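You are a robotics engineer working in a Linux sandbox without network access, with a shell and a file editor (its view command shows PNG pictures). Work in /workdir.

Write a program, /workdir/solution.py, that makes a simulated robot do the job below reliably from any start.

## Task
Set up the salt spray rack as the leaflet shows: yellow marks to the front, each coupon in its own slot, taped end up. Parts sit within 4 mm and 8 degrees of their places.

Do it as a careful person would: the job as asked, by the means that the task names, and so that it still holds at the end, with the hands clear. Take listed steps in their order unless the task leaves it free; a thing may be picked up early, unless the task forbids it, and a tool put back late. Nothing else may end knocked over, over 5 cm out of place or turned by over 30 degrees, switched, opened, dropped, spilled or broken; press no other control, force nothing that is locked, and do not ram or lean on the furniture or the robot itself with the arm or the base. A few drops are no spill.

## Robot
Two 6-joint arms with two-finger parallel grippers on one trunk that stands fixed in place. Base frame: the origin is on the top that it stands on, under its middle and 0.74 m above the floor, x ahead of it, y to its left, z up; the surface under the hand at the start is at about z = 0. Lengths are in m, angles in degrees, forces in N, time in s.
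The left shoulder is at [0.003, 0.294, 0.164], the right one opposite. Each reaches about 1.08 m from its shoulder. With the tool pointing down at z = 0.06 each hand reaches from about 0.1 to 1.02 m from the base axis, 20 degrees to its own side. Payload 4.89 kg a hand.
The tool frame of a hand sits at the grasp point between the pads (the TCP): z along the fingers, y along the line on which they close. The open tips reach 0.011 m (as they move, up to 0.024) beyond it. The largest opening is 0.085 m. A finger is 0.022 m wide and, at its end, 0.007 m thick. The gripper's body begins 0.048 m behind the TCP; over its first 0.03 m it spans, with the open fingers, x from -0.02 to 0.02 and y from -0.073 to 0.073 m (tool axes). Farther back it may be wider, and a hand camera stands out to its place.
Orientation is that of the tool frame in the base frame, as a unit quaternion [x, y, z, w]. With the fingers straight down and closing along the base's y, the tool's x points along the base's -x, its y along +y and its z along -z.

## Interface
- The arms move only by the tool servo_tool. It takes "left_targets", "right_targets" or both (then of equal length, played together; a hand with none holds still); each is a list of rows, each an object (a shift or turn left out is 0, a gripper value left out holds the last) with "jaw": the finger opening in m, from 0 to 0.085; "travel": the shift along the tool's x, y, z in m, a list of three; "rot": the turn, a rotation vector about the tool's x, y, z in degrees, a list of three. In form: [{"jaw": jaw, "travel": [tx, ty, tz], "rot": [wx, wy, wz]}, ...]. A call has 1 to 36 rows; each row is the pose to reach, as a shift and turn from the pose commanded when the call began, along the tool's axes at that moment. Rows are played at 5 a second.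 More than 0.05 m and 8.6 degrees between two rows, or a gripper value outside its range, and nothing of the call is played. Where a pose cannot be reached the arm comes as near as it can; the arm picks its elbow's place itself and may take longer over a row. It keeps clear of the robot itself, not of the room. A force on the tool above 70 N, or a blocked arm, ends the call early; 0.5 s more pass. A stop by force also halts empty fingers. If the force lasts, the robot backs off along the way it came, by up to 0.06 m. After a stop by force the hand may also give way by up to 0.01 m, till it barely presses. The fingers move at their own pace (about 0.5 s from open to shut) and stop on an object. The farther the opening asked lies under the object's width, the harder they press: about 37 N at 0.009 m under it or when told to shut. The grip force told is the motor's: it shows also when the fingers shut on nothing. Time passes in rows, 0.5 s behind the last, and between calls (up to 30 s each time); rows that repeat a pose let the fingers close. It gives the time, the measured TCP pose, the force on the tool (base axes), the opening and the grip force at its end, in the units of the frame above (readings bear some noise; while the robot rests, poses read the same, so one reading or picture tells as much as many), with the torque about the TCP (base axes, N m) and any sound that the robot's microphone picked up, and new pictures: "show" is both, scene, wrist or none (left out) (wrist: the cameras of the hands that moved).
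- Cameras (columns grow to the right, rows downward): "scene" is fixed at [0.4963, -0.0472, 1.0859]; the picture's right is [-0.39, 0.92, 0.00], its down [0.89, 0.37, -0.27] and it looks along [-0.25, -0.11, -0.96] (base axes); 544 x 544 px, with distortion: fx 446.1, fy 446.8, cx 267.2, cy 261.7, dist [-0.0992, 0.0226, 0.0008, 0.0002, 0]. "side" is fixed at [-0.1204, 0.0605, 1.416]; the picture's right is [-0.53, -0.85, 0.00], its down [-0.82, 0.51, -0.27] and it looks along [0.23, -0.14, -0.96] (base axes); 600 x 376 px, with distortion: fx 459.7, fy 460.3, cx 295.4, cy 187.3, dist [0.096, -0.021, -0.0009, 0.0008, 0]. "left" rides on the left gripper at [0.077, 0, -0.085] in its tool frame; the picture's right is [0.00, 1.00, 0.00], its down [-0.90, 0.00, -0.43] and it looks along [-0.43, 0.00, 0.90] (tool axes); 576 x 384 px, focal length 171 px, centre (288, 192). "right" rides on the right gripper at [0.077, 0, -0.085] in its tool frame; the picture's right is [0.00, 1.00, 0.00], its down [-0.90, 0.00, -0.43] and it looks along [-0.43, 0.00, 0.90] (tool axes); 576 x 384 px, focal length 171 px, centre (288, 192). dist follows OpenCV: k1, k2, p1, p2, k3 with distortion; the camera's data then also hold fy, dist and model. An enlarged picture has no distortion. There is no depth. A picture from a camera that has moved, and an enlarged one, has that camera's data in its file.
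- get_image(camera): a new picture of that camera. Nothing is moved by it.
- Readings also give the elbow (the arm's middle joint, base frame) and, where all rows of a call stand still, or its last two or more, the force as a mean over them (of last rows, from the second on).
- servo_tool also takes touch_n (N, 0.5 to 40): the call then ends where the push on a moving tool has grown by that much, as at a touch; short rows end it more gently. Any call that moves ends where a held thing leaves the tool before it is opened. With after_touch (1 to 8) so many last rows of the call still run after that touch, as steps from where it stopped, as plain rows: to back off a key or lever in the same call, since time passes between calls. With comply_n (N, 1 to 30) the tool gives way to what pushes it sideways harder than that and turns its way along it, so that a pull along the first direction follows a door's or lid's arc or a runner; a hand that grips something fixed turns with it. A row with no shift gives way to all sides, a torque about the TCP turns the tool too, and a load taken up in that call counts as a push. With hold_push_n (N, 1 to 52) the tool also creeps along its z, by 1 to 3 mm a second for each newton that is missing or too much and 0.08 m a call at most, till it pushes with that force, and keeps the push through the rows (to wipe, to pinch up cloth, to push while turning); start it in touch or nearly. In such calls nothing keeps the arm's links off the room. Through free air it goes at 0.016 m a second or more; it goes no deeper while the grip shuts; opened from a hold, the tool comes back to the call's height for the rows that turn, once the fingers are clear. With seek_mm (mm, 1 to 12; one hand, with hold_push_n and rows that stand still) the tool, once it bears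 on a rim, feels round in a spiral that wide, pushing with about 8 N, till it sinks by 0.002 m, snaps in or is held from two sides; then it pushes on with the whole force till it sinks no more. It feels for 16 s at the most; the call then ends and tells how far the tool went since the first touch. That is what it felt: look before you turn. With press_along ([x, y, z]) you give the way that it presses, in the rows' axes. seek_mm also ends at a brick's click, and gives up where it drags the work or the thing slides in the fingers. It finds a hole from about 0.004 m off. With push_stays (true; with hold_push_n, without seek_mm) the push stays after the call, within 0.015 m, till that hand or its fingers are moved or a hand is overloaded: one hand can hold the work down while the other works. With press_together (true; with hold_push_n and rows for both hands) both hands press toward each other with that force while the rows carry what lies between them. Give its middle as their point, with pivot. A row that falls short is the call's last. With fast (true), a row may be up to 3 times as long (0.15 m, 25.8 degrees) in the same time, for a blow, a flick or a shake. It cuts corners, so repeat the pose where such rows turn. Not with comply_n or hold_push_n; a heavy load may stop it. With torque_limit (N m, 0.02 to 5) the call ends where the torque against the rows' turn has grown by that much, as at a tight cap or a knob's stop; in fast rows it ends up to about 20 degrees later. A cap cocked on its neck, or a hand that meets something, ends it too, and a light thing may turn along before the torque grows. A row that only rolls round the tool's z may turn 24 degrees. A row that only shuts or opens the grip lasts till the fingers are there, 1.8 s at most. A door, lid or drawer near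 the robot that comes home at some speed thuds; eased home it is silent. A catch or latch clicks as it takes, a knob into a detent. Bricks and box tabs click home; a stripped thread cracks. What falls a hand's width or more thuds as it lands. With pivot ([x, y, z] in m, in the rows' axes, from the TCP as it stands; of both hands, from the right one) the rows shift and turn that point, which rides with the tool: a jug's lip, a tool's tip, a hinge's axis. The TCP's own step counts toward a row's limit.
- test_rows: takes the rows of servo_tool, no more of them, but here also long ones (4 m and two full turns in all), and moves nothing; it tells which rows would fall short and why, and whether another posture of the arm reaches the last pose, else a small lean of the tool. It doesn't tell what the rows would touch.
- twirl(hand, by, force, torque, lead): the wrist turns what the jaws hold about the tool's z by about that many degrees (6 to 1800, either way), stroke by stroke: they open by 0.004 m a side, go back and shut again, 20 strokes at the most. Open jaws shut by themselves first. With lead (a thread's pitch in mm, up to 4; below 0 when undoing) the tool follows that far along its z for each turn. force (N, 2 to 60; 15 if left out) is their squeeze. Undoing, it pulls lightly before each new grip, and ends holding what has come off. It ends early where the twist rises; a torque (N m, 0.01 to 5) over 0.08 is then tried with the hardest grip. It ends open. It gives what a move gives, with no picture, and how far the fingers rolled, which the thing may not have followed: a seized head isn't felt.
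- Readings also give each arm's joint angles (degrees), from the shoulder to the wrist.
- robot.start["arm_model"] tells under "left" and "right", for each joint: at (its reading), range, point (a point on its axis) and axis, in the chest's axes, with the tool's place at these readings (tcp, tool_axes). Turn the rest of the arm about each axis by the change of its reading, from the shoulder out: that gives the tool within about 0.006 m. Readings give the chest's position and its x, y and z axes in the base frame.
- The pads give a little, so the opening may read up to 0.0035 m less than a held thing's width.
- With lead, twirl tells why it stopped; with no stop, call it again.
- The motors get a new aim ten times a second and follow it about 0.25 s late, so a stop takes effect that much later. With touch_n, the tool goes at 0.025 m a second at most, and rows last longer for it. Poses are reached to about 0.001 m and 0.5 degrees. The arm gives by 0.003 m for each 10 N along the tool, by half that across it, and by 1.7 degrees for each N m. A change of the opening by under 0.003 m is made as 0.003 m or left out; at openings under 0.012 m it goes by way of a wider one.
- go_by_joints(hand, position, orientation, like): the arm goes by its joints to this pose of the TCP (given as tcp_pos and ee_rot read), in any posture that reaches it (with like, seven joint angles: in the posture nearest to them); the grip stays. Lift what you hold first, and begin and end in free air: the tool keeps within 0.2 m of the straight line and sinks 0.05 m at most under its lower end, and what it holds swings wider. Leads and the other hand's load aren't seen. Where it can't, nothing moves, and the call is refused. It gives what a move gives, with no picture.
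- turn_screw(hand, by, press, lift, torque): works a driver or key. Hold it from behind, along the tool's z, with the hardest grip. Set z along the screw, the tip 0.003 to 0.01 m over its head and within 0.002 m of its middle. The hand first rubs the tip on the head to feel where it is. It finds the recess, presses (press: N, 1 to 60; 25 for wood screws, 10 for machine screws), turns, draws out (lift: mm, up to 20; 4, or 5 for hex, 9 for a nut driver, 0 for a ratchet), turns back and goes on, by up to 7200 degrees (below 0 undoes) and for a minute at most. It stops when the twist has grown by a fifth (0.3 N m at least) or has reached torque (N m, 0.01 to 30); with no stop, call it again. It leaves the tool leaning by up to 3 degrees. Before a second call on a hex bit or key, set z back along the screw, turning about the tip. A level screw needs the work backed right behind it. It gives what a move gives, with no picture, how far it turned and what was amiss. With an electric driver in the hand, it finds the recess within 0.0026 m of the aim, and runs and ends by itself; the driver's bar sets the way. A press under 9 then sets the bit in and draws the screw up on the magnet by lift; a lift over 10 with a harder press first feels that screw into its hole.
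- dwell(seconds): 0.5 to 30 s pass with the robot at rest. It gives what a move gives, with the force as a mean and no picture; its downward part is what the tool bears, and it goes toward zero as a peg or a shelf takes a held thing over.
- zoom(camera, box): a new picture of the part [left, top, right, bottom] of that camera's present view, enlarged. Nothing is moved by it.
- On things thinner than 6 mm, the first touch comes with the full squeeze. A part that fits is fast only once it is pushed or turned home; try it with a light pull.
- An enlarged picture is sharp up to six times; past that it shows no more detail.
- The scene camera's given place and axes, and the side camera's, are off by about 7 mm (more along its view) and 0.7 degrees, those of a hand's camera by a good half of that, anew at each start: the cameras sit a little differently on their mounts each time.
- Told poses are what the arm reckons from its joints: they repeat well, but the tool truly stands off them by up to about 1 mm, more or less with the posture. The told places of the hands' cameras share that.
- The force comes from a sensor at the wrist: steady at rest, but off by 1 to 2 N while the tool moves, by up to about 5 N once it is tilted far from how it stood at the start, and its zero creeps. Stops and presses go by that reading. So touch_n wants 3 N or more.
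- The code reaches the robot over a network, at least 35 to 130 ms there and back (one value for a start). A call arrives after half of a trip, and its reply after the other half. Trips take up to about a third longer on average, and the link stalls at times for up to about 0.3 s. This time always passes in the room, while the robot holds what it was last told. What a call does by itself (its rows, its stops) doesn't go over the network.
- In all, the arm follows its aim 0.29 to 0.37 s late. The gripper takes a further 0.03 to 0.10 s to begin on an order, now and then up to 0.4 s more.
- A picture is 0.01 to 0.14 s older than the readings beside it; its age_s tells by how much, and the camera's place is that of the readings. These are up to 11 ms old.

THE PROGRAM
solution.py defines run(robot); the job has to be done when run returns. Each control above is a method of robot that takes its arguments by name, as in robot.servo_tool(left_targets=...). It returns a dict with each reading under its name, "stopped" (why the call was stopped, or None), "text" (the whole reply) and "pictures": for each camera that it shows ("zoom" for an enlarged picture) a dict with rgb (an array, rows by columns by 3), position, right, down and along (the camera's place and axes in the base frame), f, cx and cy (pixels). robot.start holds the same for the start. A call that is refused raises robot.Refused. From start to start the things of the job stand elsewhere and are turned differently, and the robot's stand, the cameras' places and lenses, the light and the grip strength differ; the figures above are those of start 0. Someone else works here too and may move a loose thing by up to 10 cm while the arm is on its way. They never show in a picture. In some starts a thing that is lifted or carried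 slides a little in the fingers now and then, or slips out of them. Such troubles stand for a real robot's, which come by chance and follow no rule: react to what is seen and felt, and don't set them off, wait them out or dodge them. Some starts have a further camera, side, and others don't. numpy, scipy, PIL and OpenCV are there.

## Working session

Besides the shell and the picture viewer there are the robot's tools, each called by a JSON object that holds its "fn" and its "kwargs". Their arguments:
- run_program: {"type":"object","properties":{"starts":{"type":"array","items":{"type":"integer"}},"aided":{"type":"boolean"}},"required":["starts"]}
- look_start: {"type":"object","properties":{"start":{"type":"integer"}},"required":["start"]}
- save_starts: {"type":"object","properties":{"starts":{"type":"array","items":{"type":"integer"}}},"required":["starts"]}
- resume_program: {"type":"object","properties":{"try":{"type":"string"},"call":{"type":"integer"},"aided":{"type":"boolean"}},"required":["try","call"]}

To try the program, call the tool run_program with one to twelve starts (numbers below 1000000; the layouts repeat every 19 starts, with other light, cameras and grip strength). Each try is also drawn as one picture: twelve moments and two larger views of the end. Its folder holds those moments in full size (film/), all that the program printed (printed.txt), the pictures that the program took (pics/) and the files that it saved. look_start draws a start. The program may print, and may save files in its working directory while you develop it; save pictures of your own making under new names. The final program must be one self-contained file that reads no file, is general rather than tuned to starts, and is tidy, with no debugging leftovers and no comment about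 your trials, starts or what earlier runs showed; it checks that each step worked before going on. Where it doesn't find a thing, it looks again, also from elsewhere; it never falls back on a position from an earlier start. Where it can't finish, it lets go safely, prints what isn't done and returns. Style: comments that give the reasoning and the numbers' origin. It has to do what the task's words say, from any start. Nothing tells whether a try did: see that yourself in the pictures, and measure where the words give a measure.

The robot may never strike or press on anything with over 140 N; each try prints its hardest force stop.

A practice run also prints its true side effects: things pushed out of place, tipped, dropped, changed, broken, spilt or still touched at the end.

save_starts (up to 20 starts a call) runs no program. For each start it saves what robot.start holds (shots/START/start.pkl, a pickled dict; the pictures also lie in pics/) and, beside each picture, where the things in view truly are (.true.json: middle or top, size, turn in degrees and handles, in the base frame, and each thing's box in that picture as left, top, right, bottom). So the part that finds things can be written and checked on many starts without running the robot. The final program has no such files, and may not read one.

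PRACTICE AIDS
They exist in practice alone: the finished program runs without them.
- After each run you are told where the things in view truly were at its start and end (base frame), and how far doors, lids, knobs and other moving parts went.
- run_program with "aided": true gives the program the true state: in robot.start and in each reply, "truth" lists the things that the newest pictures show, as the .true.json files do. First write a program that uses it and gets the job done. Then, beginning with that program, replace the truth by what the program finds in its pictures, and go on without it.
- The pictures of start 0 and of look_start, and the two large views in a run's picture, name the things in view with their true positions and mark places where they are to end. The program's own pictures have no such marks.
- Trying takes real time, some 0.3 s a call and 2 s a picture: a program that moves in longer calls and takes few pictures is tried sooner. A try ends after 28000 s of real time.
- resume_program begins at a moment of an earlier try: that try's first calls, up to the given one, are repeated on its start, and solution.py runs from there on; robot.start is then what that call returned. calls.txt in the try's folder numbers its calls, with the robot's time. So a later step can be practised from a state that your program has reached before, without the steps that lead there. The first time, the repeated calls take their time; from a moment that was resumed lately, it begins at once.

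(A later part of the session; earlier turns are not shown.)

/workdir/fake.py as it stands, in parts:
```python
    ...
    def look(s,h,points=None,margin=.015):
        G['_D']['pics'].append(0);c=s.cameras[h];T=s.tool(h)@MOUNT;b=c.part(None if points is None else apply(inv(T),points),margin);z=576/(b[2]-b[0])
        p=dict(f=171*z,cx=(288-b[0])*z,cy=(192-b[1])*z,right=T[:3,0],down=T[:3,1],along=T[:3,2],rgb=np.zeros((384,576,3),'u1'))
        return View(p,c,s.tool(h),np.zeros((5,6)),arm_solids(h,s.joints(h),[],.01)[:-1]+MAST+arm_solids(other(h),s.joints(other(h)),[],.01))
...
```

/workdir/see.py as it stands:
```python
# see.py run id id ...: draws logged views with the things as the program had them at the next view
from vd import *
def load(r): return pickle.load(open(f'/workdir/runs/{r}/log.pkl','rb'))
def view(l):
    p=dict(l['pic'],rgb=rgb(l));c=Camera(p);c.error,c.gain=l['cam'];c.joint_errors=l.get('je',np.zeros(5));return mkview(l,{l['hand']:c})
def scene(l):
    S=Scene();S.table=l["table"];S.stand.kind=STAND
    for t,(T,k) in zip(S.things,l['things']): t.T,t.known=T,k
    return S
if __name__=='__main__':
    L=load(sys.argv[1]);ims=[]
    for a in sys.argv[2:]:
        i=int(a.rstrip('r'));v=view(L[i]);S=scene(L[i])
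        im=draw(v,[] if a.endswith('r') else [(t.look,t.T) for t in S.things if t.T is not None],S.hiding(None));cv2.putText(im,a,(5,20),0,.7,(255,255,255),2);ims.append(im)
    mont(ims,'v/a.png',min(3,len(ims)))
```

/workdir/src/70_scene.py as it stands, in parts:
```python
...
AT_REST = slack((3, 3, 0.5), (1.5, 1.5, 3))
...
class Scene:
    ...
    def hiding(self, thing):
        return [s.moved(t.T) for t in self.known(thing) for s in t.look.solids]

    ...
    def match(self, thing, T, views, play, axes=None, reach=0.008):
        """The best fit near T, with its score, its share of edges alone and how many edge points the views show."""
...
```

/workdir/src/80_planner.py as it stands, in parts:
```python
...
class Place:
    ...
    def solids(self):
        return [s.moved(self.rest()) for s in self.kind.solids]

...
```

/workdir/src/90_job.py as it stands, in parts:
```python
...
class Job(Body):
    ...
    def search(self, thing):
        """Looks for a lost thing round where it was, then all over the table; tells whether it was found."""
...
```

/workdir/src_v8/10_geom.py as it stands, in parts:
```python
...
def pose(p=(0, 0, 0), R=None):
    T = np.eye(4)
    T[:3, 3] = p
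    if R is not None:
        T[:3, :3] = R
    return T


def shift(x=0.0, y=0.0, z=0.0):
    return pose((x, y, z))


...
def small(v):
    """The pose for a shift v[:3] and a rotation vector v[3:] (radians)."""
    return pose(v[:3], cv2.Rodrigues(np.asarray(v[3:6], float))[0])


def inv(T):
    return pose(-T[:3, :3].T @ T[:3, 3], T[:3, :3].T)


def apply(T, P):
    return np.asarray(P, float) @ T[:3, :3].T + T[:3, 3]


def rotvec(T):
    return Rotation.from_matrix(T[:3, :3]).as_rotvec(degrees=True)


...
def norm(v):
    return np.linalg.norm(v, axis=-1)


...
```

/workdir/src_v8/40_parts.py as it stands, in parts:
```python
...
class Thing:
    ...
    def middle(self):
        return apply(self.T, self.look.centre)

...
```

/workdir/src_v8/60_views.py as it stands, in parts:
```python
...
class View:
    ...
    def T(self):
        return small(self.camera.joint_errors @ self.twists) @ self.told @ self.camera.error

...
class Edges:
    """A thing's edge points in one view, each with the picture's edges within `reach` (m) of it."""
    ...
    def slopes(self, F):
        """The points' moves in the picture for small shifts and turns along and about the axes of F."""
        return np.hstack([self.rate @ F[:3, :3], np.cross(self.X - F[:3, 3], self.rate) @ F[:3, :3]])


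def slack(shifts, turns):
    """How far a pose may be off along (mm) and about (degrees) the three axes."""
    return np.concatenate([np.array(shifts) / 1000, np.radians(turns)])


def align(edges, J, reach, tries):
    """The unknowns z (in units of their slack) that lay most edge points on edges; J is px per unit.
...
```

View /workdir/v/a.png

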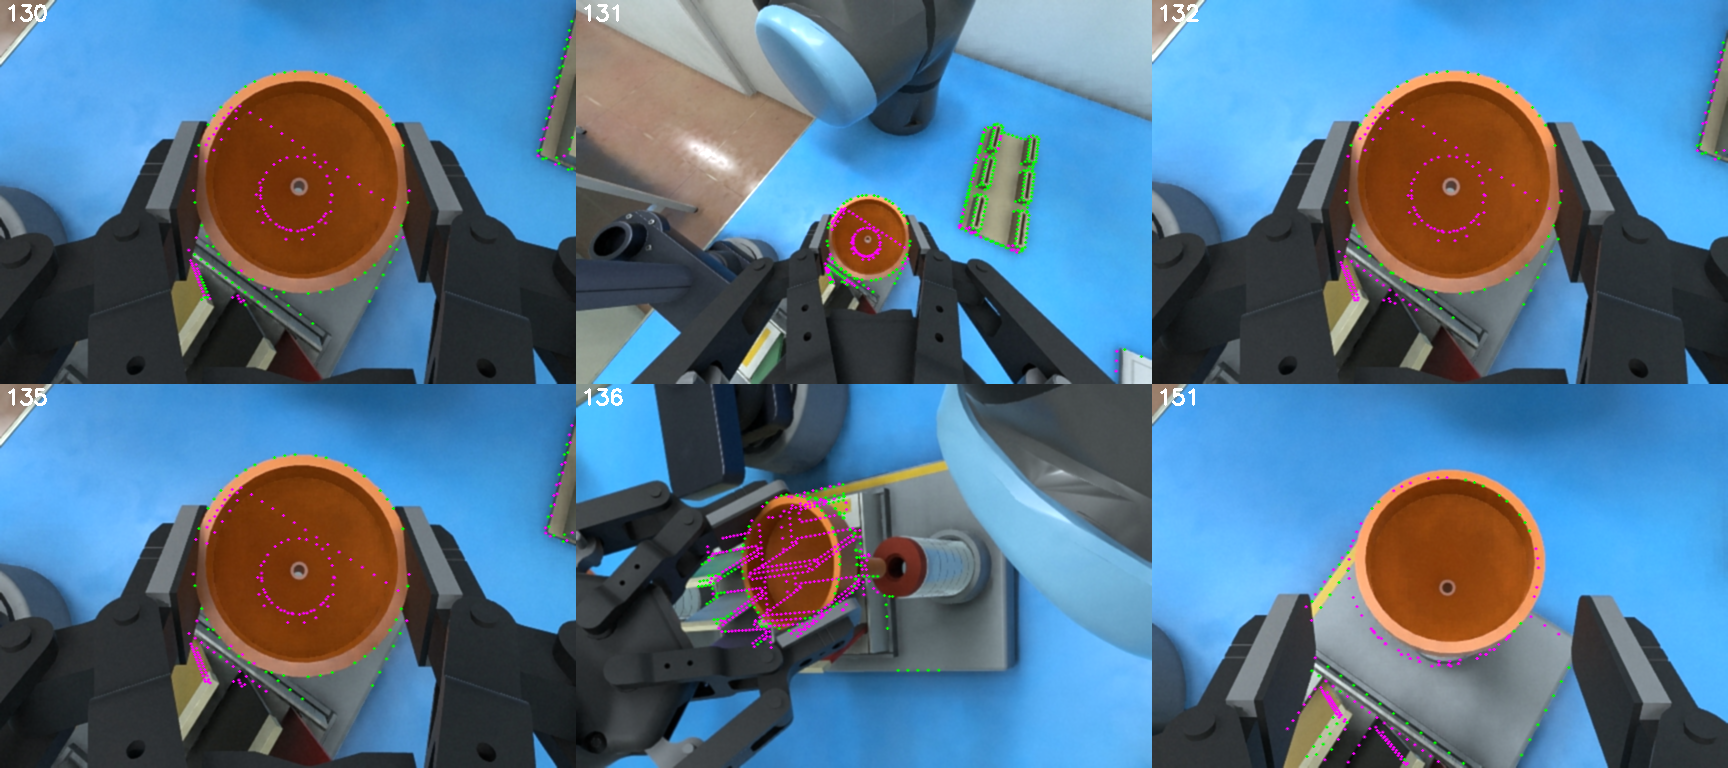

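```bash
cd /workdir && cat src/60_views.py | sed -n 95,256p; cat > t23.py <<'E'
from see import *
import glob,re
from multiprocessing import Pool
def one(d):
    r=d.split('/')[1];out=[];held=None
    L=load(r);lines=open(d+'/log.txt').read().split('\n')
    for k,l in enumerate(lines):
        m=re.search(r' put (\w+) ',l)
        if m and m[1]!='->': held=m[1]
        m=re.search(r'refit -> base (ok|FAILED) ([\d.]+) \[(\d+), (\d+)\] .*ERR \[(.*?)\]',l)
        if m:
            i=int(m[4]);S=scene(L[i]);V=[view(L[i-1]),view(L[i])]
            h=max([t for t in S.parts if t.name==held and t.T is not None and not t.known],key=lambda t:t.middle()[2])
            for v in V: v.robot+=h.solids()
            t=S.base;X=np.array([x for x in L[i]['truth']['base']][0]['centre'])
            a,b=(S.match(t,t.T,V,AT_REST,pose(t.middle()),reach) for reach in (.002,.008))
            e=lambda T:round(float(norm((apply(T,t.look.centre)-X)[:2]))*1e3,1)
            out.append((e(t.T),e(a.T),e(b.T),round(float(a.score),2),round(float(b.score),2),int(a.shown),held,r,i))
    return out
if __name__=='__main__':
    D=sorted(d for d in glob.glob('runs/030_*')+glob.glob('runs/028_*') if os.path.exists(d+'/log.pkl'))
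    with Pool(2) as p: R=sum(p.map(one,D),[])
    pickle.dump(R,open('t23.pkl','wb'))
    print(len(R));A=np.array([r[:6] for r in R])
    print('before, near, far',A[:,:3].mean(0))
    for x in sorted(R,key=lambda x:-(max(x[1],x[2])-x[0]))[:14]: print(x)
    for k in ('comb','red','black','brass','collector','funnel'): print(k,np.percentile([r[5] for r in R if r[6]==k],[0,10,50,90]),np.mean([r[:3] for r in R if r[6]==k],0))
E
OMP_NUM_THREADS=1 timeout 560 python3 t23.py
```

```text
    def unblocked(self):
        """The pixels in which the robot is not before the table, worked out for every eighth."""
        u, v = np.meshgrid(np.arange(3.5, self.last[0], 8), np.arange(3.5, self.last[1], 8))
        ray, eye = self.rays(np.column_stack([u.ravel(), v.ravel()])), self.T[:3, 3]
        X = eye + ray * (eye[2] / np.maximum(-ray[:, 2:], 0.05))
        seen = (self.sees(X, []) & (ray[:, 2] < -0.05)).reshape(u.shape).astype(np.uint8)
        return cv2.resize(seen, self.code.shape[::-1], interpolation=cv2.INTER_NEAREST) > 0

    def sees(self, X, solids):
        """Which points lie in the picture with neither the solids nor the robot before them."""
        seen, eye = self.shows(self.project(X)), self.T[:3, 3]
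        if seen.any():
            # Only solids that reach into the cone from the eye round the points are tried.
            axis = X[seen].mean(0) - eye
            spread = norm(X[seen] - eye - axis).max()
            for s in solids + self.robot:
                t = np.clip((s.T[:3, 3] - eye) @ axis / (axis @ axis), 0, 1)
                if norm(eye + t * axis - s.T[:3, 3]) < norm(s.reach) * (1 + spread / norm(axis)) + t * spread:
                    seen &= ~s.blocks(eye, X)
        return seen


# ------------------------------------------------------------------ fitting a thing to its edges
PEAKS = 4


class Edges:
    """A thing's edge points in one view, each with the picture's edges within `reach` (m) of it."""

    def __init__(self, view, look, T, solids, reach):
        eye = view.T[:3, 3]
        i, outward, crease = look.outline(apply(inv(T), eye))
        seen = view.sees(apply(T, look.rim[i]), solids + [s.moved(T) for s in look.solids])
        i, outward, self.crease = i[seen], outward[seen], crease[seen]
        self.view, self.X = view, apply(T, look.rim[i])
        if not len(i):
            return
        uv = view.project(self.X)
        along = unit(view.project(apply(T, look.rim[i] + 1e-5 * look.tangent[i])) - uv)
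        out = along[:, ::-1] * [1, -1]
        out *= np.sign(np.sum(out * (view.project(apply(T, look.rim[i] + 1e-5 * outward)) - uv), 1))[:, None]
        # How the point moves along `out` in the picture (px) for a shift in the room (m).
        self.rate = np.column_stack([np.sum(out * (view.project(self.X + d) - uv), 1) / 1e-5 for d in 1e-5 * np.eye(3)])
        self.scale = view.f / norm(self.X - eye)
        wide = int(min(reach * self.scale.mean(), 60)) + 4
        steps = np.arange(-wide, wide + 1)
        line = uv[:, None] + steps[:, None] * out[:, None]
        rgb = np.mean([cv2.remap(view.rgb, (line + k * along[:, None]).astype(np.float32), None, cv2.INTER_LINEAR,
                                 borderMode=cv2.BORDER_REPLICATE) for k in (-1.5, 0, 1.5)], 0)
        # A change of hue counts for more than one of brightness, which shadows make as well.
        change = rgb[:, 2:] - rgb[:, :-2]
        change = norm(change - 0.6 * change.mean(-1, keepdims=True))
        a, b, c = change[:, :-2], change[:, 1:-1], change[:, 2:]
        paint = lit(look.rim_paint[i], np.maximum(look.normal1[i] @ T[2, :3], look.normal2[i] @ T[2, :3]))
        inside, outside = (view.likeness(paint[:, None], line[:, 2:-2] + k * out[:, None]) for k in (-2.2, 2.2))
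        merit = (b >= a) * (b > c) * b * b / (b * b + 4 ** 2) * (0.3 + 0.7 * inside)
        merit *= np.where(self.crease[:, None], 0.4, 1 - 0.4 * outside) * view.shows(line[:, 2:-2], 2)
        offset = steps[2:-2] + 0.5 * (a - c) / np.minimum(a - 2 * b + c, -1e-6)
        best = np.argsort(-merit, 1)[:, :PEAKS]
        self.offset, self.merit = np.take_along_axis(offset, best, 1), np.take_along_axis(merit, best, 1)
        self.full = np.where(self.crease, 0.4, 1.0)

    def slopes(self, F):
        """The points' moves in the picture for small shifts and turns along and about the axes of F."""
        return np.hstack([self.rate @ F[:3, :3], np.cross(self.X - F[:3, 3], self.rate) @ F[:3, :3]])


def slack(shifts, turns):
    """How far a pose may be off along (mm) and about (degrees) the three axes."""
    return np.concatenate([np.array(shifts) / 1000, np.radians(turns)])


def align(edges, J, reach, tries):
    """The unknowns z (in units of their slack) that lay most edge points on edges; J is px per unit.

    Each try draws the points to the edges near them, in a range that narrows to a
    pixel; several tries keep a line from settling on its neighbour."""
    offset, merit, scale = (np.concatenate([getattr(e, k) for e in edges]) for k in ("offset", "merit", "scale"))
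    rng = np.random.default_rng(0)
    z = rng.normal(size=(tries, J.shape[1]))
    z *= np.minimum(1, rng.uniform(0, 0.7 * reach, tries) / (np.std(z @ J.T / scale, 1) + 1e-9))[:, None]
    z[0] = 0
    for width in np.geomspace(0.35 * reach, 0.00025, 9):
        sigma = np.hypot(width * scale, 0.8)
        miss = offset - (z @ J.T)[..., None]
        near = merit * np.exp(-0.5 * (miss / sigma[:, None]) ** 2)
        # Neighbouring points share their errors, so ten of them count as one.
        weight = 0.1 / (near.sum(-1) + 0.2) / sigma ** 2
        H = (J.T * (weight * near.sum(-1))[:, None]) @ J + np.eye(J.shape[1])
        z += np.linalg.solve(H, ((weight * np.sum(near * miss, -1)) @ J - 0.3 * z)[..., None])[..., 0]
    return z[np.argmax(near.max(-1).sum(-1) - 0.5 * np.sum(z * z, 1))]


def fit(look, T, views, solids, play, axes=None, reach=0.008):
    """The pose near T that suits the views best; `play` is the slack about `axes` (default: its own)."""
    while True:
        edges = [e for e in (Edges(v, look, T, solids, reach) for v in views) if len(e.X)]
        if not edges:
            return T
        F = T @ shift(*look.centre) if axes is None else axes
        z = align(edges, np.vstack([e.slopes(F) for e in edges]) * play, reach, 24 if reach > 0.002 else 1)
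        T = F @ small(z * play) @ inv(F) @ T
        if reach < 0.002:
            return T
        reach /= 2.5


def colours(look, T, view, solids):
    """For each point on a thing's faces: how squarely the view shows it, and how well its colour suits.

    Seen at under 15 degrees a face only mirrors what is behind it, so it does not count."""
    X, N = apply(T, look.spot), look.spot_normal @ T[:3, :3].T
    facing = np.sum(N * unit(view.T[:3, 3] - X), 1)
    facing *= (facing > 0.25) & view.sees(X, solids + [s.moved(T) for s in look.solids])
    return facing, view.likeness(lit(look.spot_paint, N[:, 2]), view.project(X))


def agreement(look, T, views, solids):
    """How much of the thing is in view, and the shares of its edges and colours that are found there."""
    found = due = painted = spots = 0
    for view in views:
        e = Edges(view, look, T, solids, 0.001)
        if len(e.X):
            sigma = np.hypot(0.0005 * e.scale, 1)[:, None]
            found += np.sum(np.max(e.merit * np.exp(-0.5 * (e.offset / sigma) ** 2), 1))
            due += e.full.sum()
        facing, suits = colours(look, T, view, solids)
        painted += facing @ suits
        spots += facing.sum()
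    return due, found / max(due, 1), painted / max(spots, 1)


STANDING = slack((8, 8, 0), (0, 0, 5))
# The task gives the hand cameras' error as about 4 mm and 0.4 degrees.
MOUNT_SLACK = slack((5, 5, 5), (0.5, 0.5, 0.5))


def calibrate(things, views, hiding):
    """Fits the places of standing things and the errors of cameras and joints together.

    These errors move with the arm while the things stay, so views from different sides tell them apart."""
    cameras = list({id(v.camera): v.camera for v in views}.values())
    for reach in (0.016, 0.008, 0.004, 0.002, 0.001):
        edges, rows = [], []
        for i, thing in enumerate(things):
            for view in views:
                e = Edges(view, thing.look, thing.T, hiding(thing), reach)
                if len(e.X):
                    of_things, of_cameras = np.zeros((len(things), 6, len(e.X))), np.zeros((len(cameras), 11, len(e.X)))
                    of_things[i] = (e.slopes(thing.T) * STANDING).T
                    of_cameras[cameras.index(view.camera)] = -np.vstack([(e.slopes(view.T) * MOUNT_SLACK).T,
                                                                         view.twists @ e.slopes(np.eye(4)).T])
                    edges.append(e)
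                    rows.append(np.vstack([*of_things, *of_cameras]).T)
        if not edges:
            return
        z = align(edges, np.vstack(rows), reach, 1)
        for thing, step in zip(things, z[:6 * len(things)].reshape(-1, 6)):
            thing.T = thing.T @ small(step * STANDING)
        for camera, step in zip(cameras, z[6 * len(things):].reshape(-1, 11)):
            camera.error = camera.error @ small(step[:6] * MOUNT_SLACK)
            camera.joint_errors = camera.joint_errors + step[6:]
261
before, near, far [0.7011 0.6992 0.7146]
(1.8, 2.3, 4.6, 0.28, 0.37, 172, 'funnel', '028_start3808', 156)
(1.3, 1.3, 3.0, 0.46, 0.47, 135, 'nickel', '028_start3821', 91)
(0.3, 1.7, 1.7, 0.43, 0.43, 59, 'red', '028_start3817', 101)
(0.6, 0.5, 2.0, 0.3, 0.6, 17, 'funnel', '030_start7026', 131)
(0.2, 1.0, 1.0, 0.48, 0.48, 330, 'purple', '030_start7024', 63)
(0.1, 0.9, 0.9, 0.48, 0.47, 147, 'collector', '030_start7027', 109)
(0.1, 0.8, 0.8, 0.56, 0.56, 283, 'comb', '028_start3824', 68)
(0.4, 1.1, 1.1, 0.54, 0.53, 352, 'purple', '030_start7020', 59)
(0.7, 1.4, 1.4, 0.47, 0.47, 401, 'green', '030_start7029', 82)
(0.1, 0.7, 0.7, 0.53, 0.52, 418, 'brass', '028_start3811', 158)
(0.4, 1.0, 1.0, 0.5, 0.5, 283, 'comb', '028_start3820', 54)
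(0.4, 1.0, 1.0, 0.5, 0.5, 91, 'black', '028_start3820', 106)
(0.4, 1.0, 1.0, 0.51, 0.51, 373, 'comb', '030_start7024', 47)
(1.8, 2.4, 2.4, 0.46, 0.46, 412, 'green', '028_start3808', 94)
comb [172.  252.7 323.5 419.1] [0.6568 0.6477 0.6455]
red [ 59.  165.6 354.5 358. ] [0.6727 0.6409 0.6364]
black [ 91.  182.1 313.  414.3] [0.875  0.8781 0.8312]
brass [183.  316.4 413.  428.3] [0.745 0.69  0.695]
collector [123.  170.8 241.  310.3] [0.64   0.6575 0.66  ]
funnel [ 17. 194. 285. 333.] [0.7415 0.7073 0.7927]
```

```bash
cd /workdir && sed -e 's/t=S.base;X=/t=S.base;t.T=t.T@shift(*[(.004,0),(0,.004),(-.004,0)][i%3]);X=/' -e "s/+glob.glob('runs\/028_\*')//" -e "s/^    print('before.*/    print([(p,np.percentile(A[:,4]\/np.maximum(A[:,3],.01),p).round(2),np.percentile(A[:,1],100-p).round(1),np.percentile(A[:,2],100-p).round(1)) for p in (2,10,25,50,75)]);print(sorted((round(r[4]\/max(r[3],.01),2),r[1]) for r in R if r[1]>2.5)[:30]);sys.exit()/" t23.py > t24.py && OMP_NUM_THREADS=1 python3 t24.py; awk '$1+0>=1090' runs/028_start3808/log.txt | grep -n "155, 156" ; grep -A25 "155, 156" runs/028_start3808/log.txt | cut -c1-140
```

```text
144
[(2, np.float64(1.0), np.float64(7.2), np.float64(1.2)), (10, np.float64(1.01), np.float64(6.2), np.float64(1.0)), (25, np.float64(1.13), np.float64(5.3), np.float64(0.8)), (50, np.float64(1.32), np.float64(3.8), np.float64(0.5)), (75, np.float64(1.81), np.float64(1.2), np.float64(0.4))]
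[(1.06, 5.7), (1.12, 3.0), (1.14, 2.8), (1.17, 4.5), (1.18, 3.2), (1.19, 2.8), (1.2, 2.8), (1.21, 4.4), (1.22, 3.3), (1.22, 4.4), (1.22, 4.7), (1.22, 5.3), (1.22, 5.4), (1.23, 3.9), (1.25, 4.1), (1.25, 6.0), (1.26, 4.5), (1.27, 3.8), (1.27, 4.0), (1.28, 2.6), (1.29, 2.6), (1.29, 4.6), (1.29, 5.0), (1.31, 3.9), (1.32, 3.7), (1.32, 3.7), (1.32, 4.2), (1.32, 4.5), (1.32, 4.7), (1.32, 4.8)]
1010.0   refit -> base ok 0.37 [155, 156] [209, 191, 17] tilt 0 yaw -15 ERR [1.3 4.6 0. ] true tilt 0 yaw -16 
1014.6   held 0.62 [157]  [-0. -0. -0.] [ 0. -0. -0.]  [-0.4  4.  -4.1] true tilt 0 yaw -152
1023.4   insert True short by 4.5 call 576
1026.4   refit -> funnel ok 0.66 [158] [88, 224, 100] tilt 0 yaw -0 ERR [ 0.1  4.  -3. ] true tilt 0 yaw -152 
1026.4   judge True [ 0.1  0.9 -2. ] 0.3
1026.4  put -> filled [2s]
1026.4  check 
1041.1   refit -> base ok 0.29 [159, 160, 161, 162] [208, 189, 17] tilt 0 yaw -15 ERR [0.5 3.3 0. ] true tilt 0 yaw -16 
1041.1  check -> False lost ['funnel', 'collector', 'black'] 
1041.1  search funnel call 588
1056.3   find -> funnel True 0.57 [163, 164, 165] [326, 153, 103] tilt 0 yaw -0 ERR [-1.8  0.7  0.1] true tilt 0 yaw 134 
1056.3   inspect funnel
1073.3    find -> funnel True 0.71 [166, 167, 168] [326, 153, 103] tilt 0 yaw 0 ERR [-1.9  0.8  0. ] true tilt 0 yaw 134 
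1073.3    refit -> funnel ok 0.70 [166, 167, 168] [326, 153, 103] tilt 0 yaw 0 ERR [-1.8  0.8  0. ] true tilt 0 yaw 134 
1073.3    judge False [-3.  -3.5  1. ] 0.2
1073.3   inspect -> True [326, 153, 103] tilt 0 yaw 0 ERR [-1.8  0.8  0. ] true tilt 0 yaw 134 [2s]
1073.3  search -> True [326, 153, 103] tilt 0 yaw 0 ERR [-1.8  0.8  0. ] true tilt 0 yaw 134 [5s]
1073.3  search black call 602
1088.6   GONE ['comb'] [169, 170, 171]
1088.6   find -> black True 0.65 [169, 170, 171] [166, 209, 58] tilt 24 yaw -16 ERR [-1.4  0.8  0.5] true tilt 23 yaw -16 
1088.6   inspect black
1105.9    GONE ['comb'] [172, 173, 174]
1105.9    find -> black True 0.74 [172, 173, 174] [165, 209, 58] tilt 23 yaw -16 ERR [-1.7  1.1 -0.4] true tilt 23 yaw -16 
1105.9    refit -> black ok 0.74 [172, 173, 174] [165, 209, 58] tilt 23 yaw 164 ERR [-1.7  1.1 -0.4] true tilt 23 yaw -16 
1105.9    judge False [-3.6 -2.1 -0.5] 0.5
1105.9   inspect -> True [165, 209, 58] tilt 23 yaw 164 ERR [-1.7  1.1 -0.4] true tilt 23 yaw -16 [3s]
```

```bash
cd /workdir && awk '$1+0>=1105' runs/028_start3808/log.txt | grep -v "held\|find ->" | cut -c1-140 | head -70; grep "survey ->" runs/028_start3808/log.txt | cut -c1-200; grep -c . runs/028_start3808/log.txt; grep -l "check -> False" runs/0[23]*/log.txt; sed -n 1,94p src/60_views.py
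```

```text
1105.9    GONE ['comb'] [172, 173, 174]
1105.9    refit -> black ok 0.74 [172, 173, 174] [165, 209, 58] tilt 23 yaw 164 ERR [-1.7  1.1 -0.4] true tilt 23 yaw -16 
1105.9    judge False [-3.6 -2.1 -0.5] 0.5
1105.9   inspect -> True [165, 209, 58] tilt 23 yaw 164 ERR [-1.7  1.1 -0.4] true tilt 23 yaw -16 [3s]
1105.9  search -> True [165, 209, 58] tilt 23 yaw 164 ERR [-1.7  1.1 -0.4] true tilt 23 yaw -16 [5s]
1105.9  pick black right cost 2.9 g9 w50 lean 33/30  call 615
1114.3   refit -> black ok 0.57 [176] [165, 209, 58] tilt 23 yaw 164 ERR [-1.6  1.  -0.3] true tilt 23 yaw -16 
1125.1   refit -> black ok 0.63 [176, 177] [165, 209, 58] tilt 23 yaw 164 ERR [-1.6  1.  -0.1] true tilt 23 yaw -16 
1129.2  put black  call 632
1132.1   refit -> base ok 0.43 [179, 180] [206, 187, 17] tilt 0 yaw -16 ERR [-2.1  0.6  0. ] true tilt 0 yaw -16 
1145.2   insert True short by 5.2 call 644
1148.2   refit -> black ok 0.64 [182] [166, 209, 58] tilt 23 yaw -16 ERR [-1.7  0.6 -0.1] true tilt 23 yaw -16 
1148.2   judge True [-0.4  0.3 -0.2] 0.2
1148.2  put -> filled 
1148.2  pick funnel right cost 1.2 g11 w56 lean 15/15  call 647
1153.6   refit -> funnel ok 0.84 [184] [327, 154, 103] tilt 2 yaw -0 ERR [-1.3  1.7 -0.4] true tilt 0 yaw 134 
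1159.0   refit -> funnel ok 0.75 [184, 185] [327, 153, 103] tilt 1 yaw -0 ERR [-1.4  1.4 -0.3] true tilt 0 yaw 134 
1163.3  put funnel  call 660
1165.0   refit -> base ok 0.45 [187, 188] [206, 187, 17] tilt 0 yaw -16 ERR [-1.9  0.9  0. ] true tilt 0 yaw -16 
1178.1   insert True short by 8.1 call 671
1181.1   refit -> funnel ok 0.83 [190] [327, 155, 102] tilt 4 yaw -0 ERR [-1.1  2.5 -0.7] true tilt 0 yaw 134 
1181.1   judge True [0.5 1.8 0.3] 3.5
1181.1  put -> filled 
1181.1  check 
1204.9   refit -> base ok 0.49 [191, 192, 193, 194] [206, 187, 17] tilt 0 yaw -16 ERR [-1.9  1.1  0. ] true tilt 0 yaw -16 
1204.9  check -> True lost [] [3s]
1209.2  END calls 686 pics 195 cpu 210 real 1551
 170.4  survey -> table [-0.09, 0.74, -0.53, 0.805] left [ 0.1  2.   2.1  0.2  0.  -0.7] [ 0 -2 88 90 44] right [ 0.5  3.2  1.5 -0.  -0.1 -0.3] [19  0 -3 -3  2]
287
runs/028_start3808/log.txt


# ------------------------------------------------------------------ pictures
# A hand's camera in its tool frame (x right, y down, z ahead), as told.
MOUNT = pose((0.077, 0, -0.085), np.array([[0, 1, 0], [-0.9026, 0, -0.4305], [-0.4305, 0, 0.9026]]).T)
# The table and the top of the base in the light that PAINTS are given for.
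TABLE_RGB, BASE_RGB = np.array([52.0, 122.0, 175.0]), np.array([100.0, 111.0, 117.0])


class Camera:
    """What has been found out about a camera: how it truly sits, how far off its arm's joints read (in units
    of their slack), and its colour cast."""

    def __init__(self, picture):
        self.f, self.centre = picture["f"], np.array([picture["cx"], picture["cy"]])
        self.size = np.array(picture["rgb"].shape[1::-1])
        self.error, self.joint_errors = np.eye(4), np.zeros(5)
        self.gain, self.blues, self.whitened = np.ones(3), [], False

    def part(self, points, margin):
        """The box to enlarge, 3.5 times at most, for points given in the camera's frame."""
        half = middle = self.size / 2
        if points is not None:
            depth = np.maximum(points[:, 2:], 0.03)
            low = np.clip(self.centre + self.f * np.min((points[:, :2] - margin) / depth, 0), 0, self.size)
            high = np.clip(self.centre + self.f * np.max((points[:, :2] + margin) / depth, 0), 0, self.size)
            half = half * np.clip(np.max((high - low) / self.size), 1 / 3.5, 1)
            middle = np.clip((low + high) / 2, half, self.size - half)
        return [int(round(v)) for v in (*(middle - half), *(middle + half))]

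    def balance(self, picture):
        """Sets the gains so that the table, which fills much of a picture from high up, has its usual blue."""
        rgb = picture["rgb"][::4, ::4].reshape(-1, 3).astype(float)
        red, blue, bright = colour(rgb).T
        table = (red < -0.4) & (blue > 0.1) & (bright > 4)
        if table.sum() > 100 and not self.whitened:
            self.blues.append(np.median(rgb[table], 0))
            self.gain = TABLE_RGB / np.median(self.blues, 0)

    def whiten(self, views, base, solids):
        """Sets the hue for good by the base's grey top, for glare makes the table paler than it is."""
        top = (base.look.spot_normal[:, 2] > 0.9) & (base.look.spot_paint == PAINT_NAMES.index("grey"))
        X, greys = apply(base.T, base.look.spot[top]), []
        for view in views:
            if view.camera is self:
                greys += list(view.at(view.rgb, view.project(X[view.sees(X, solids)])) / view.gain)
        if len(greys) > 50:
            hue = BASE_RGB / np.median(greys, 0).clip(1)
            self.gain, self.whitened = hue * self.gain[1] / hue[1], True


class View:
    """A picture with its camera's pose and the solids of the robot that may be in it."""

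    def __init__(self, picture, camera, tool, twists, robot):
        self.camera, self.twists, self.robot, self.f, self.gain = camera, twists, robot, picture["f"], camera.gain
        axes = np.column_stack([picture[k] for k in ("right", "down", "along")])
        self.told = pose((tool @ MOUNT)[:3, 3], Rotation.from_matrix(axes).as_matrix())
        self.centre = np.array([picture["cx"], picture["cy"]]) - 0.5
        rgb = picture["rgb"] * self.gain
        self.rgb = cv2.GaussianBlur(rgb.astype(np.float32), (0, 0), 0.8)
        self.last = np.array(rgb.shape[1::-1]) - 1
        self.code = (np.minimum(self.rgb, 255).astype(np.int32) // 4) @ np.array([4096, 64, 1], np.int32)

    @property
    def T(self):
        return small(self.camera.joint_errors @ self.twists) @ self.told @ self.camera.error

    def project(self, X):
        d = apply(inv(self.T), X)
        return self.centre + self.f * d[..., :2] / np.maximum(d[..., 2:], 1e-4)

    def shows(self, uv, margin=3):
        return np.all((uv > margin) & (uv < self.last - margin), -1)

    def at(self, image, uv):
        u, v = np.moveaxis(np.clip(uv + 0.5, 0, self.last).astype(int), -1, 0)
        return image[v, u]

    def likeness(self, paint, uv):
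        return LIKENESS[paint, self.at(self.code, uv)]

    def rays(self, uv):
        return apply(self.T, np.insert((uv - self.centre) / self.f, 2, 1, -1)) - self.T[:3, 3]

    def cover(self, X):
        """The pixels (every second one) inside the outline of the points X, or next to it."""
        mask = np.zeros(self.code[::2, ::2].shape, np.uint8)
        if len(X):
            pixels = np.clip(self.project(X) / 2, -1e4, 1e4).round().astype(np.int32)
            cv2.fillConvexPoly(mask, cv2.convexHull(pixels), 1)
        return cv2.dilate(mask, None) > 0

    @cached_property
```

```bash
cd /workdir && for f in runs/02[4-9]_*/log.txt runs/030_*/log.txt; do echo -n "$(echo $f | cut -d/ -f2) "; grep "survey ->" $f | sed 's/.*\] left/left/; s/  */ /g'; done | python3 -c "
import sys,re
R=[]
for l in sys.stdin:
    b=re.findall(r'\[(.*?)\]',l)
    if len(b)>=4: R.append((max(abs(int(x)) for k in (1,3) for x in b[k].split()),l.strip()))
R.sort(reverse=True);print(len(R))
for r in R[:8]: print(r)
print([r[0] for r in R])
"; sed -n 1,40p runs/028_start3808/log.txt | cut -c1-150; grep -n "def twists" -A14 src/20_kin.py
```

```text
53
(90, '028_start3808 left [ 0.1 2. 2.1 0.2 0. -0.7] [ 0 -2 88 90 44] right [ 0.5 3.2 1.5 -0. -0.1 -0.3] [19 0 -3 -3 2]')
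(63, '026_start3808 left [-0.2 0.2 0.9 0. 0. -0.5] [-13 -17 62 63 34] right [ 0.8 3.2 1.5 -0. -0.2 -0.3] [13 5 -6 -4 0]')
(28, '028_start3817 left [-0.6 -0.8 3.1 -0. -0. 0.1] [-19 3 8 -3 -28] right [ 0.3 2.2 -6. -0.3 0.1 0. ] [ 4 -2 2 5 3]')
(27, '026_start3817 left [-0.2 -1.2 3.2 -0.1 -0. 0.1] [-20 9 0 -6 -27] right [ 0.5 2.2 -6. -0.3 0.1 -0. ] [ 2 -2 6 8 2]')
(27, '025_start3817 left [-0.7 -1.2 3.6 -0.1 0. 0. ] [-16 6 -5 -10 -27] right [ 0.5 2. -6.1 -0.4 0.1 0. ] [ 2 -4 6 7 4]')
(26, '026_start3802 left [ 3.4 4.4 2.1 0.4 0.1 -0.4] [-20 6 4 4 -26] right [ 4. 0.9 1.3 0.5 -0. -0.1] [-1 5 -7 -9 2]')
(19, '030_start7026 left [-3.1 3.4 6.6 -0.2 -0.1 0.6] [ -4 2 -2 2 -19] right [-3.1 -0.3 -4.2 0.2 -0.2 -0.3] [ -1 13 -9 -12 2]')
(18, '026_start3812 left [-0.7 -2.2 -2.2 0.1 0.1 -0.2] [ -3 -12 7 2 18] right [ 1.6 1.2 -5.9 -0.1 0.1 0.1] [2 3 2 5 0]')
[90, 63, 28, 27, 27, 26, 19, 18, 17, 16, 16, 14, 14, 12, 12, 12, 11, 11, 10, 10, 10, 10, 10, 9, 9, 9, 9, 9, 9, 9, 8, 8, 8, 8, 8, 8, 7, 7, 7, 7, 7, 7, 7, 7, 7, 7, 6, 6, 6, 6, 5, 5, 4]
   0.0  survey 
  47.0   find -> funnel True 0.43 [0, 1, 2, 3, 4, 5, 6, 7, 8, 9, 10, 11, 12] [398, -60, 36] tilt 0 yaw 0 ERR [-1.4 -2.2  0. ] true tilt 0 yaw 164 
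  47.0   find -> funnel True 0.31 [0, 1, 2, 3, 4, 5, 6, 7, 8, 9, 10, 11, 12] [52, -192, 36] tilt 0 yaw 0 ERR [-5.4 -0.3  0. ] true tilt 0 yaw -138 
  47.0   find -> leaflet True 0.40 [0, 1, 2, 3, 4, 5, 6, 7, 8, 9, 10, 11, 12] [591, 154, 130] tilt 0 yaw -87 [6s]
  47.0   find -> base True 0.31 [0, 1, 2, 3, 4, 5, 6, 7, 8, 9, 10, 11, 12] [205, 188, 17] tilt 0 yaw 164 ERR [-3.2  1.6  0. ] true tilt 0 yaw -16 [7s]
  47.0   find -> stand True 0.66 [0, 1, 2, 3, 4, 5, 6, 7, 8, 9, 10, 11, 12] [258, 446, 40] tilt 0 yaw -94 [9s]
  47.0   find -> rest True 0.62 [0, 1, 2, 3, 4, 5, 6, 7, 8, 9, 10, 11, 12] [408, -163, 17] tilt 0 yaw -90 ERR [-1.8 -2.9  0. ] true tilt 0 yaw -90 [4s
  47.0   find -> comb True 0.56 [0, 1, 2, 3, 4, 5, 6, 7, 8, 9, 10, 11, 12] [525, -156, 13] tilt 0 yaw -39 ERR [-1.1 -3.2  0.2] true tilt 0 yaw -39 [2s
  47.0   find -> comb True 0.49 [0, 1, 2, 3, 4, 5, 6, 7, 8, 9, 10, 11, 12] [206, -39, 13] tilt 0 yaw 173 ERR [-3.1 -2.   0.2] true tilt 0 yaw 173 
  47.0   find -> collector True 0.38 [0, 1, 2, 3, 4, 5, 6, 7, 8, 9, 10, 11, 12] [314, -46, 37] tilt 0 yaw 0 ERR [-3.2 -3.  -0.8] true tilt 0 yaw 5 
  47.0   find -> collector True 0.38 [0, 1, 2, 3, 4, 5, 6, 7, 8, 9, 10, 11, 12] [466, 146, 37] tilt 0 yaw 0 ERR [-2.1 -1.1 -0.8] true tilt 0 yaw 110 
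  88.8   drive -> NO ROUTE left [-102.   -30.4   93.9   43.1  104.5  -97.7] [-101.6  -27.4  125.1   62.5   61.1 -154.1] 
  93.3   drive -> NO ROUTE left [-103.   -20.6   70.5   49.9   89.5  -97.6] [-101.6  -27.4  125.1   62.5   61.1 -154.1] 
  93.3   drive -> NO ROUTE left [-103.   -20.6   70.5   49.9   89.5  -97.6] [-101.6  -42.6   91.1   39.5   80.     9.2] 
  96.0   drive -> NO ROUTE left [-103.7  -20.4   70.2   49.7   89.5  -97.8] [-101.6  -42.6   91.1   39.5   80.     9.2] 
 170.4   refit -> red ok 0.51 [19, 20, 21, 22] [288, 361, 41] tilt 0 yaw -93 ERR [-2.3  1.  -0.7] true tilt 0 yaw -93 
 170.4   refit -> purple ok 0.59 [19, 20, 21, 22] [224, 447, 41] tilt 0 yaw -93 ERR [-3.1  0.9 -0.6] true tilt 0 yaw -93 
 170.4   refit -> black ok 0.65 [19, 20, 21, 22] [228, 529, 41] tilt 1 yaw -93 ERR [-3.6  0.9 -0.5] true tilt 0 yaw -93 
 170.4   refit -> nickel ok 0.57 [19, 20, 21, 22] [297, 525, 41] tilt 1 yaw -93 ERR [-3.1  0.9 -0.6] true tilt 0 yaw -93 
 170.4   refit -> brass ok 0.50 [19, 20, 21, 22] [292, 443, 41] tilt 0 yaw -94 ERR [-3.   1.1 -0.6] true tilt 0 yaw -93 
 170.4   refit -> green ok 0.63 [19, 20, 21, 22] [219, 365, 41] tilt 0 yaw -93 ERR [-2.7  0.9 -0.6] true tilt 0 yaw -93 
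 170.4  survey -> table [-0.09, 0.74, -0.53, 0.805] left [ 0.1  2.   2.1  0.2  0.  -0.7] [ 0 -2 88 90 44] right [ 0.5  3.2  1.5 -0.  -0.1 -0.3] [19  0
          leaflet True [590, 151, 130] tilt 0 yaw -86 ERR [-22.7   0.8  -2.6] true tilt 0 yaw -87
          base True [206, 187, 17] tilt 0 yaw -16 ERR [-2.4  1.4  0. ] true tilt 0 yaw -16
          stand True [258, 445, 10] tilt 0 yaw -93 ERR [-3.   0.9 -0.1] true tilt 0 yaw -93
          rest True [409, -158, 17] tilt 0 yaw -90
          comb True [525, -152, 13] tilt 0 yaw -38 ERR [-1.2  1.4  0.2] true tilt 0 yaw -39
          comb True [208, -37, 13] tilt 0 yaw 173 ERR [-1.2  0.5  0.2] true tilt 0 yaw 173
          funnel True [397, -57, 36] tilt 0 yaw -2 ERR [-1.7  1.2  0. ] true tilt 0 yaw 164
          funnel True [56, -192, 36] tilt 0 yaw -4 ERR [-1.4  0.1  0. ] true tilt 0 yaw -138
          collector True [315, -43, 37] tilt 0 yaw 2 ERR [-1.7  0.4 -0.8] true tilt 0 yaw 5
          collector True [466, 149, 37] tilt 0 yaw -3 ERR [-2.5  1.5 -0.8] true tilt 0 yaw 110
          red True [288, 361, 41] tilt 0 yaw -93 ERR [-2.3  1.  -0.7] true tilt 0 yaw -93
          purple True [224, 447, 41] tilt 0 yaw -93 ERR [-3.1  0.9 -0.6] true tilt 0 yaw -93
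          black True [228, 529, 41] tilt 1 yaw -93 ERR [-3.6  0.9 -0.5] true tilt 0 yaw -93
          nickel True [297, 525, 41] tilt 1 yaw -93 ERR [-3.1  0.9 -0.6] true tilt 0 yaw -93
          brass True [292, 443, 41] tilt 0 yaw -94 ERR [-3.   1.1 -0.6] true tilt 0 yaw -93
          green True [219, 365, 41] tilt 0 yaw -93 ERR [-2.7  0.9 -0.6] true tilt 0 yaw -93 [121s]
 170.4  pick comb right cost 1.8 g3 w58 lean 0/0  call 57
 185.3   refit -> comb ok 0.73 [24] [525, -152, 13] tilt 0 yaw -38 ERR [-1.1  1.3  0.1] true tilt 0 yaw -39 
55:def twists(hand, q):
56-    """The tool's shift and turn about the base's origin for the slack of each joint but the last."""
57-    T = skeleton(hand, q + JOINT_SLACK * np.eye(6, k=-1))[0]
58-    D = T[1:] @ inv(T[0])
59-    return np.hstack([D[:, :3, 3], Rotation.from_matrix(D[:, :3, :3]).as_rotvec()])
60-
61-
62-def solve_arm(hand, T):
63-    """Joint angles (elbow up, as at the start) for tool poses; NaN where there are none."""
64-    T = np.reshape(T, (-1, 4, 4))
65-    m = MIRROR[hand]
66-    x, z = T[:, :3, 0] * m, T[:, :3, 2] * m
67-    hub = T[:, :3, 3] * m - TOOL * z - ARM_FOOT
68-    with np.errstate(invalid="ignore", divide="ignore"):
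69-        q1 = np.arctan2(hub[:, 1], hub[:, 0]) - np.arcsin(ASIDE / np.hypot(hub[:, 0], hub[:, 1]))
```

```bash
cd /workdir && grep -n "JOINT_SLACK" src/*.py; cat > t25.py <<'E'
from see import *
import copy as cp
r=sys.argv[1];L=load(r);n=[i for i,l in enumerate(L) if l['things'][-1][0] is not None][0]
S=scene(L[n]);tr=L[n]['truth']
# true poses
for t in S.things:
    c=tr.get(t.name)
    if c and t.T is not None and t.name!='leaflet':
        x=min(c,key=lambda x:norm(np.array(x['centre'])-t.middle()));d=np.array(x['centre'])-t.middle();t.T=shift(d[0],d[1])@t.T
for i in list(range(n))+[i for i in range(n,len(L)) if L[i]['hand']=='left'][:40:2]:
    l=dict(L[i],cam=L[n+1]['cam'] if L[n+1]['hand']==L[i]['hand'] else next(m['cam'] for m in L[n:] if m['hand']==L[i]['hand']),je=np.zeros(5))
    if l['hand']!='left': continue
    v=view(l);things=[t for t in (S.things if i<n else S.things[1:3]) if t.known and t.name!='leaflet']
    sl=slack((8,8,8),(1,1,1));T0=v.T
    for reach in (.012,.006,.003,.0015):
        E=[e for e in (Edges(v,t.look,t.T,S.hiding(t),reach) for t in things) if len(e.X)]
        if not E: break
        z=align(E,np.vstack([-e.slopes(v.T)*sl for e in E]),reach,12);v.told=v.T@small(z*sl)@inv(v.camera.error)
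    D=inv(T0)@v.T
    print(i,l['q']['left'].round(),sum(len(e.X) for e in E),((v.T[:3,3]-T0[:3,3])*1e3).round(1),rotvec(D).round(2),l['pic'].get('age_s'))
E
OMP_NUM_THREADS=1 python3 t25.py 028_start3808
```

```text
src/20_kin.py:52:JOINT_SLACK = 0.1
src/20_kin.py:57:    T = skeleton(hand, q + JOINT_SLACK * np.eye(6, k=-1))[0]
0 [-102.  -36.  106.   70.   90. -102.] 513 [-2.9 -2.8  7.5] [0.55 0.77 0.23] 0.042
2 [-101.  -30.   99.   30.   69.   64.] 1092 [ 4.9  1.8 -2.8] [-0.81  0.16  0.01] 0.033
7 [-101.  -30.   96.   70.   82.   26.] 264 [21.7 -3.6 -0.7] [-2.23  1.51  1.31] 0.027
12 [-101.  -27.  105.   66.  100.  -63.] 229 [12.6 -4.5 11.7] [1.31 2.2  0.5 ] 0.037
13 [-101.  -44.  114.   36.   56.   60.] 1139 [ 3.5  1.1 -1.2] [-0.69  0.06  0.21] 0.021
14 [-102.  -30.   94.   43.  104.  -98.] 654 [-2.2 -2.   2.7] [0.32 0.53 0.09] 0.04
71 [ 105.   -8.  120.   71.  127. -118.] 328 [ 4.1 -3.4  3.5] [-0.28  0.81 -0.02] 0.02
75 [ 105.   -8.  120.   72.  127. -118.] 340 [ 2.8 -2.7  3.3] [-0.04  0.7   0.03] 0.034
85 [  94.  -18.  131.   88.  138. -140.] 248 [-3.9  2.8  5.4] [ 0.94  0.68 -0.64] 0.023
131 [  78.   21.   97.  119.   89. -136.] 179 [-0.6  3.6 -5.3] [ 0.25 -0.27  0.11] 0.029
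133 [  77.   20.   99.  120.   88. -133.] 157 [ 1.1  0.8 -1.8] [0.37 0.01 0.11] 0.032
135 [  77.   24.  102.  127.   88. -133.] 0 [0. 0. 0.] [0. 0. 0.] 0.024
137 [ 47. -12. 110.  98.  89. 104.] 347 [-7.9  1.9  3.8] [-0.01 -1.54 -0.12] 0.019
139 [  44.   14.   83.   73.   85. -170.] 497 [ 6.4 -1.5  0. ] [-0.13  0.47  0.02] 0.044
141 [ 50.  -7. 124. 125.  90.   0.] 37 [ 2.1 -1.5 12.6] [-0.52 -0.3   0.05] 0.028
151 [ 39.  48.  62.  56. 102.  -9.] 585 [-0.1  1.3 -1.3] [-0.14  0.15 -0.07] 0.047
153 [ 38.  43.  82.  70. 104. -10.] 56 [12.6 -5.3  7.6] [ 0.07  0.45 -0.1 ] 0.037
155 [ 56. -23. 129.  78.  99. 163.] 341 [ 3.  -2.3 -2. ] [-0.18  0.39  0.05] 0.022
157 [ 54. -24. 130.  79.  99. 162.] 337 [ 2.4 -2.1 -2.4] [-0.14  0.3  -0.05] 0.02
159 [ 45.  -9.  97.  69.  99. 153.] 479 [-3.3 -3.1 -4.7] [-0.2  -0.51 -0.37] 0.041
```

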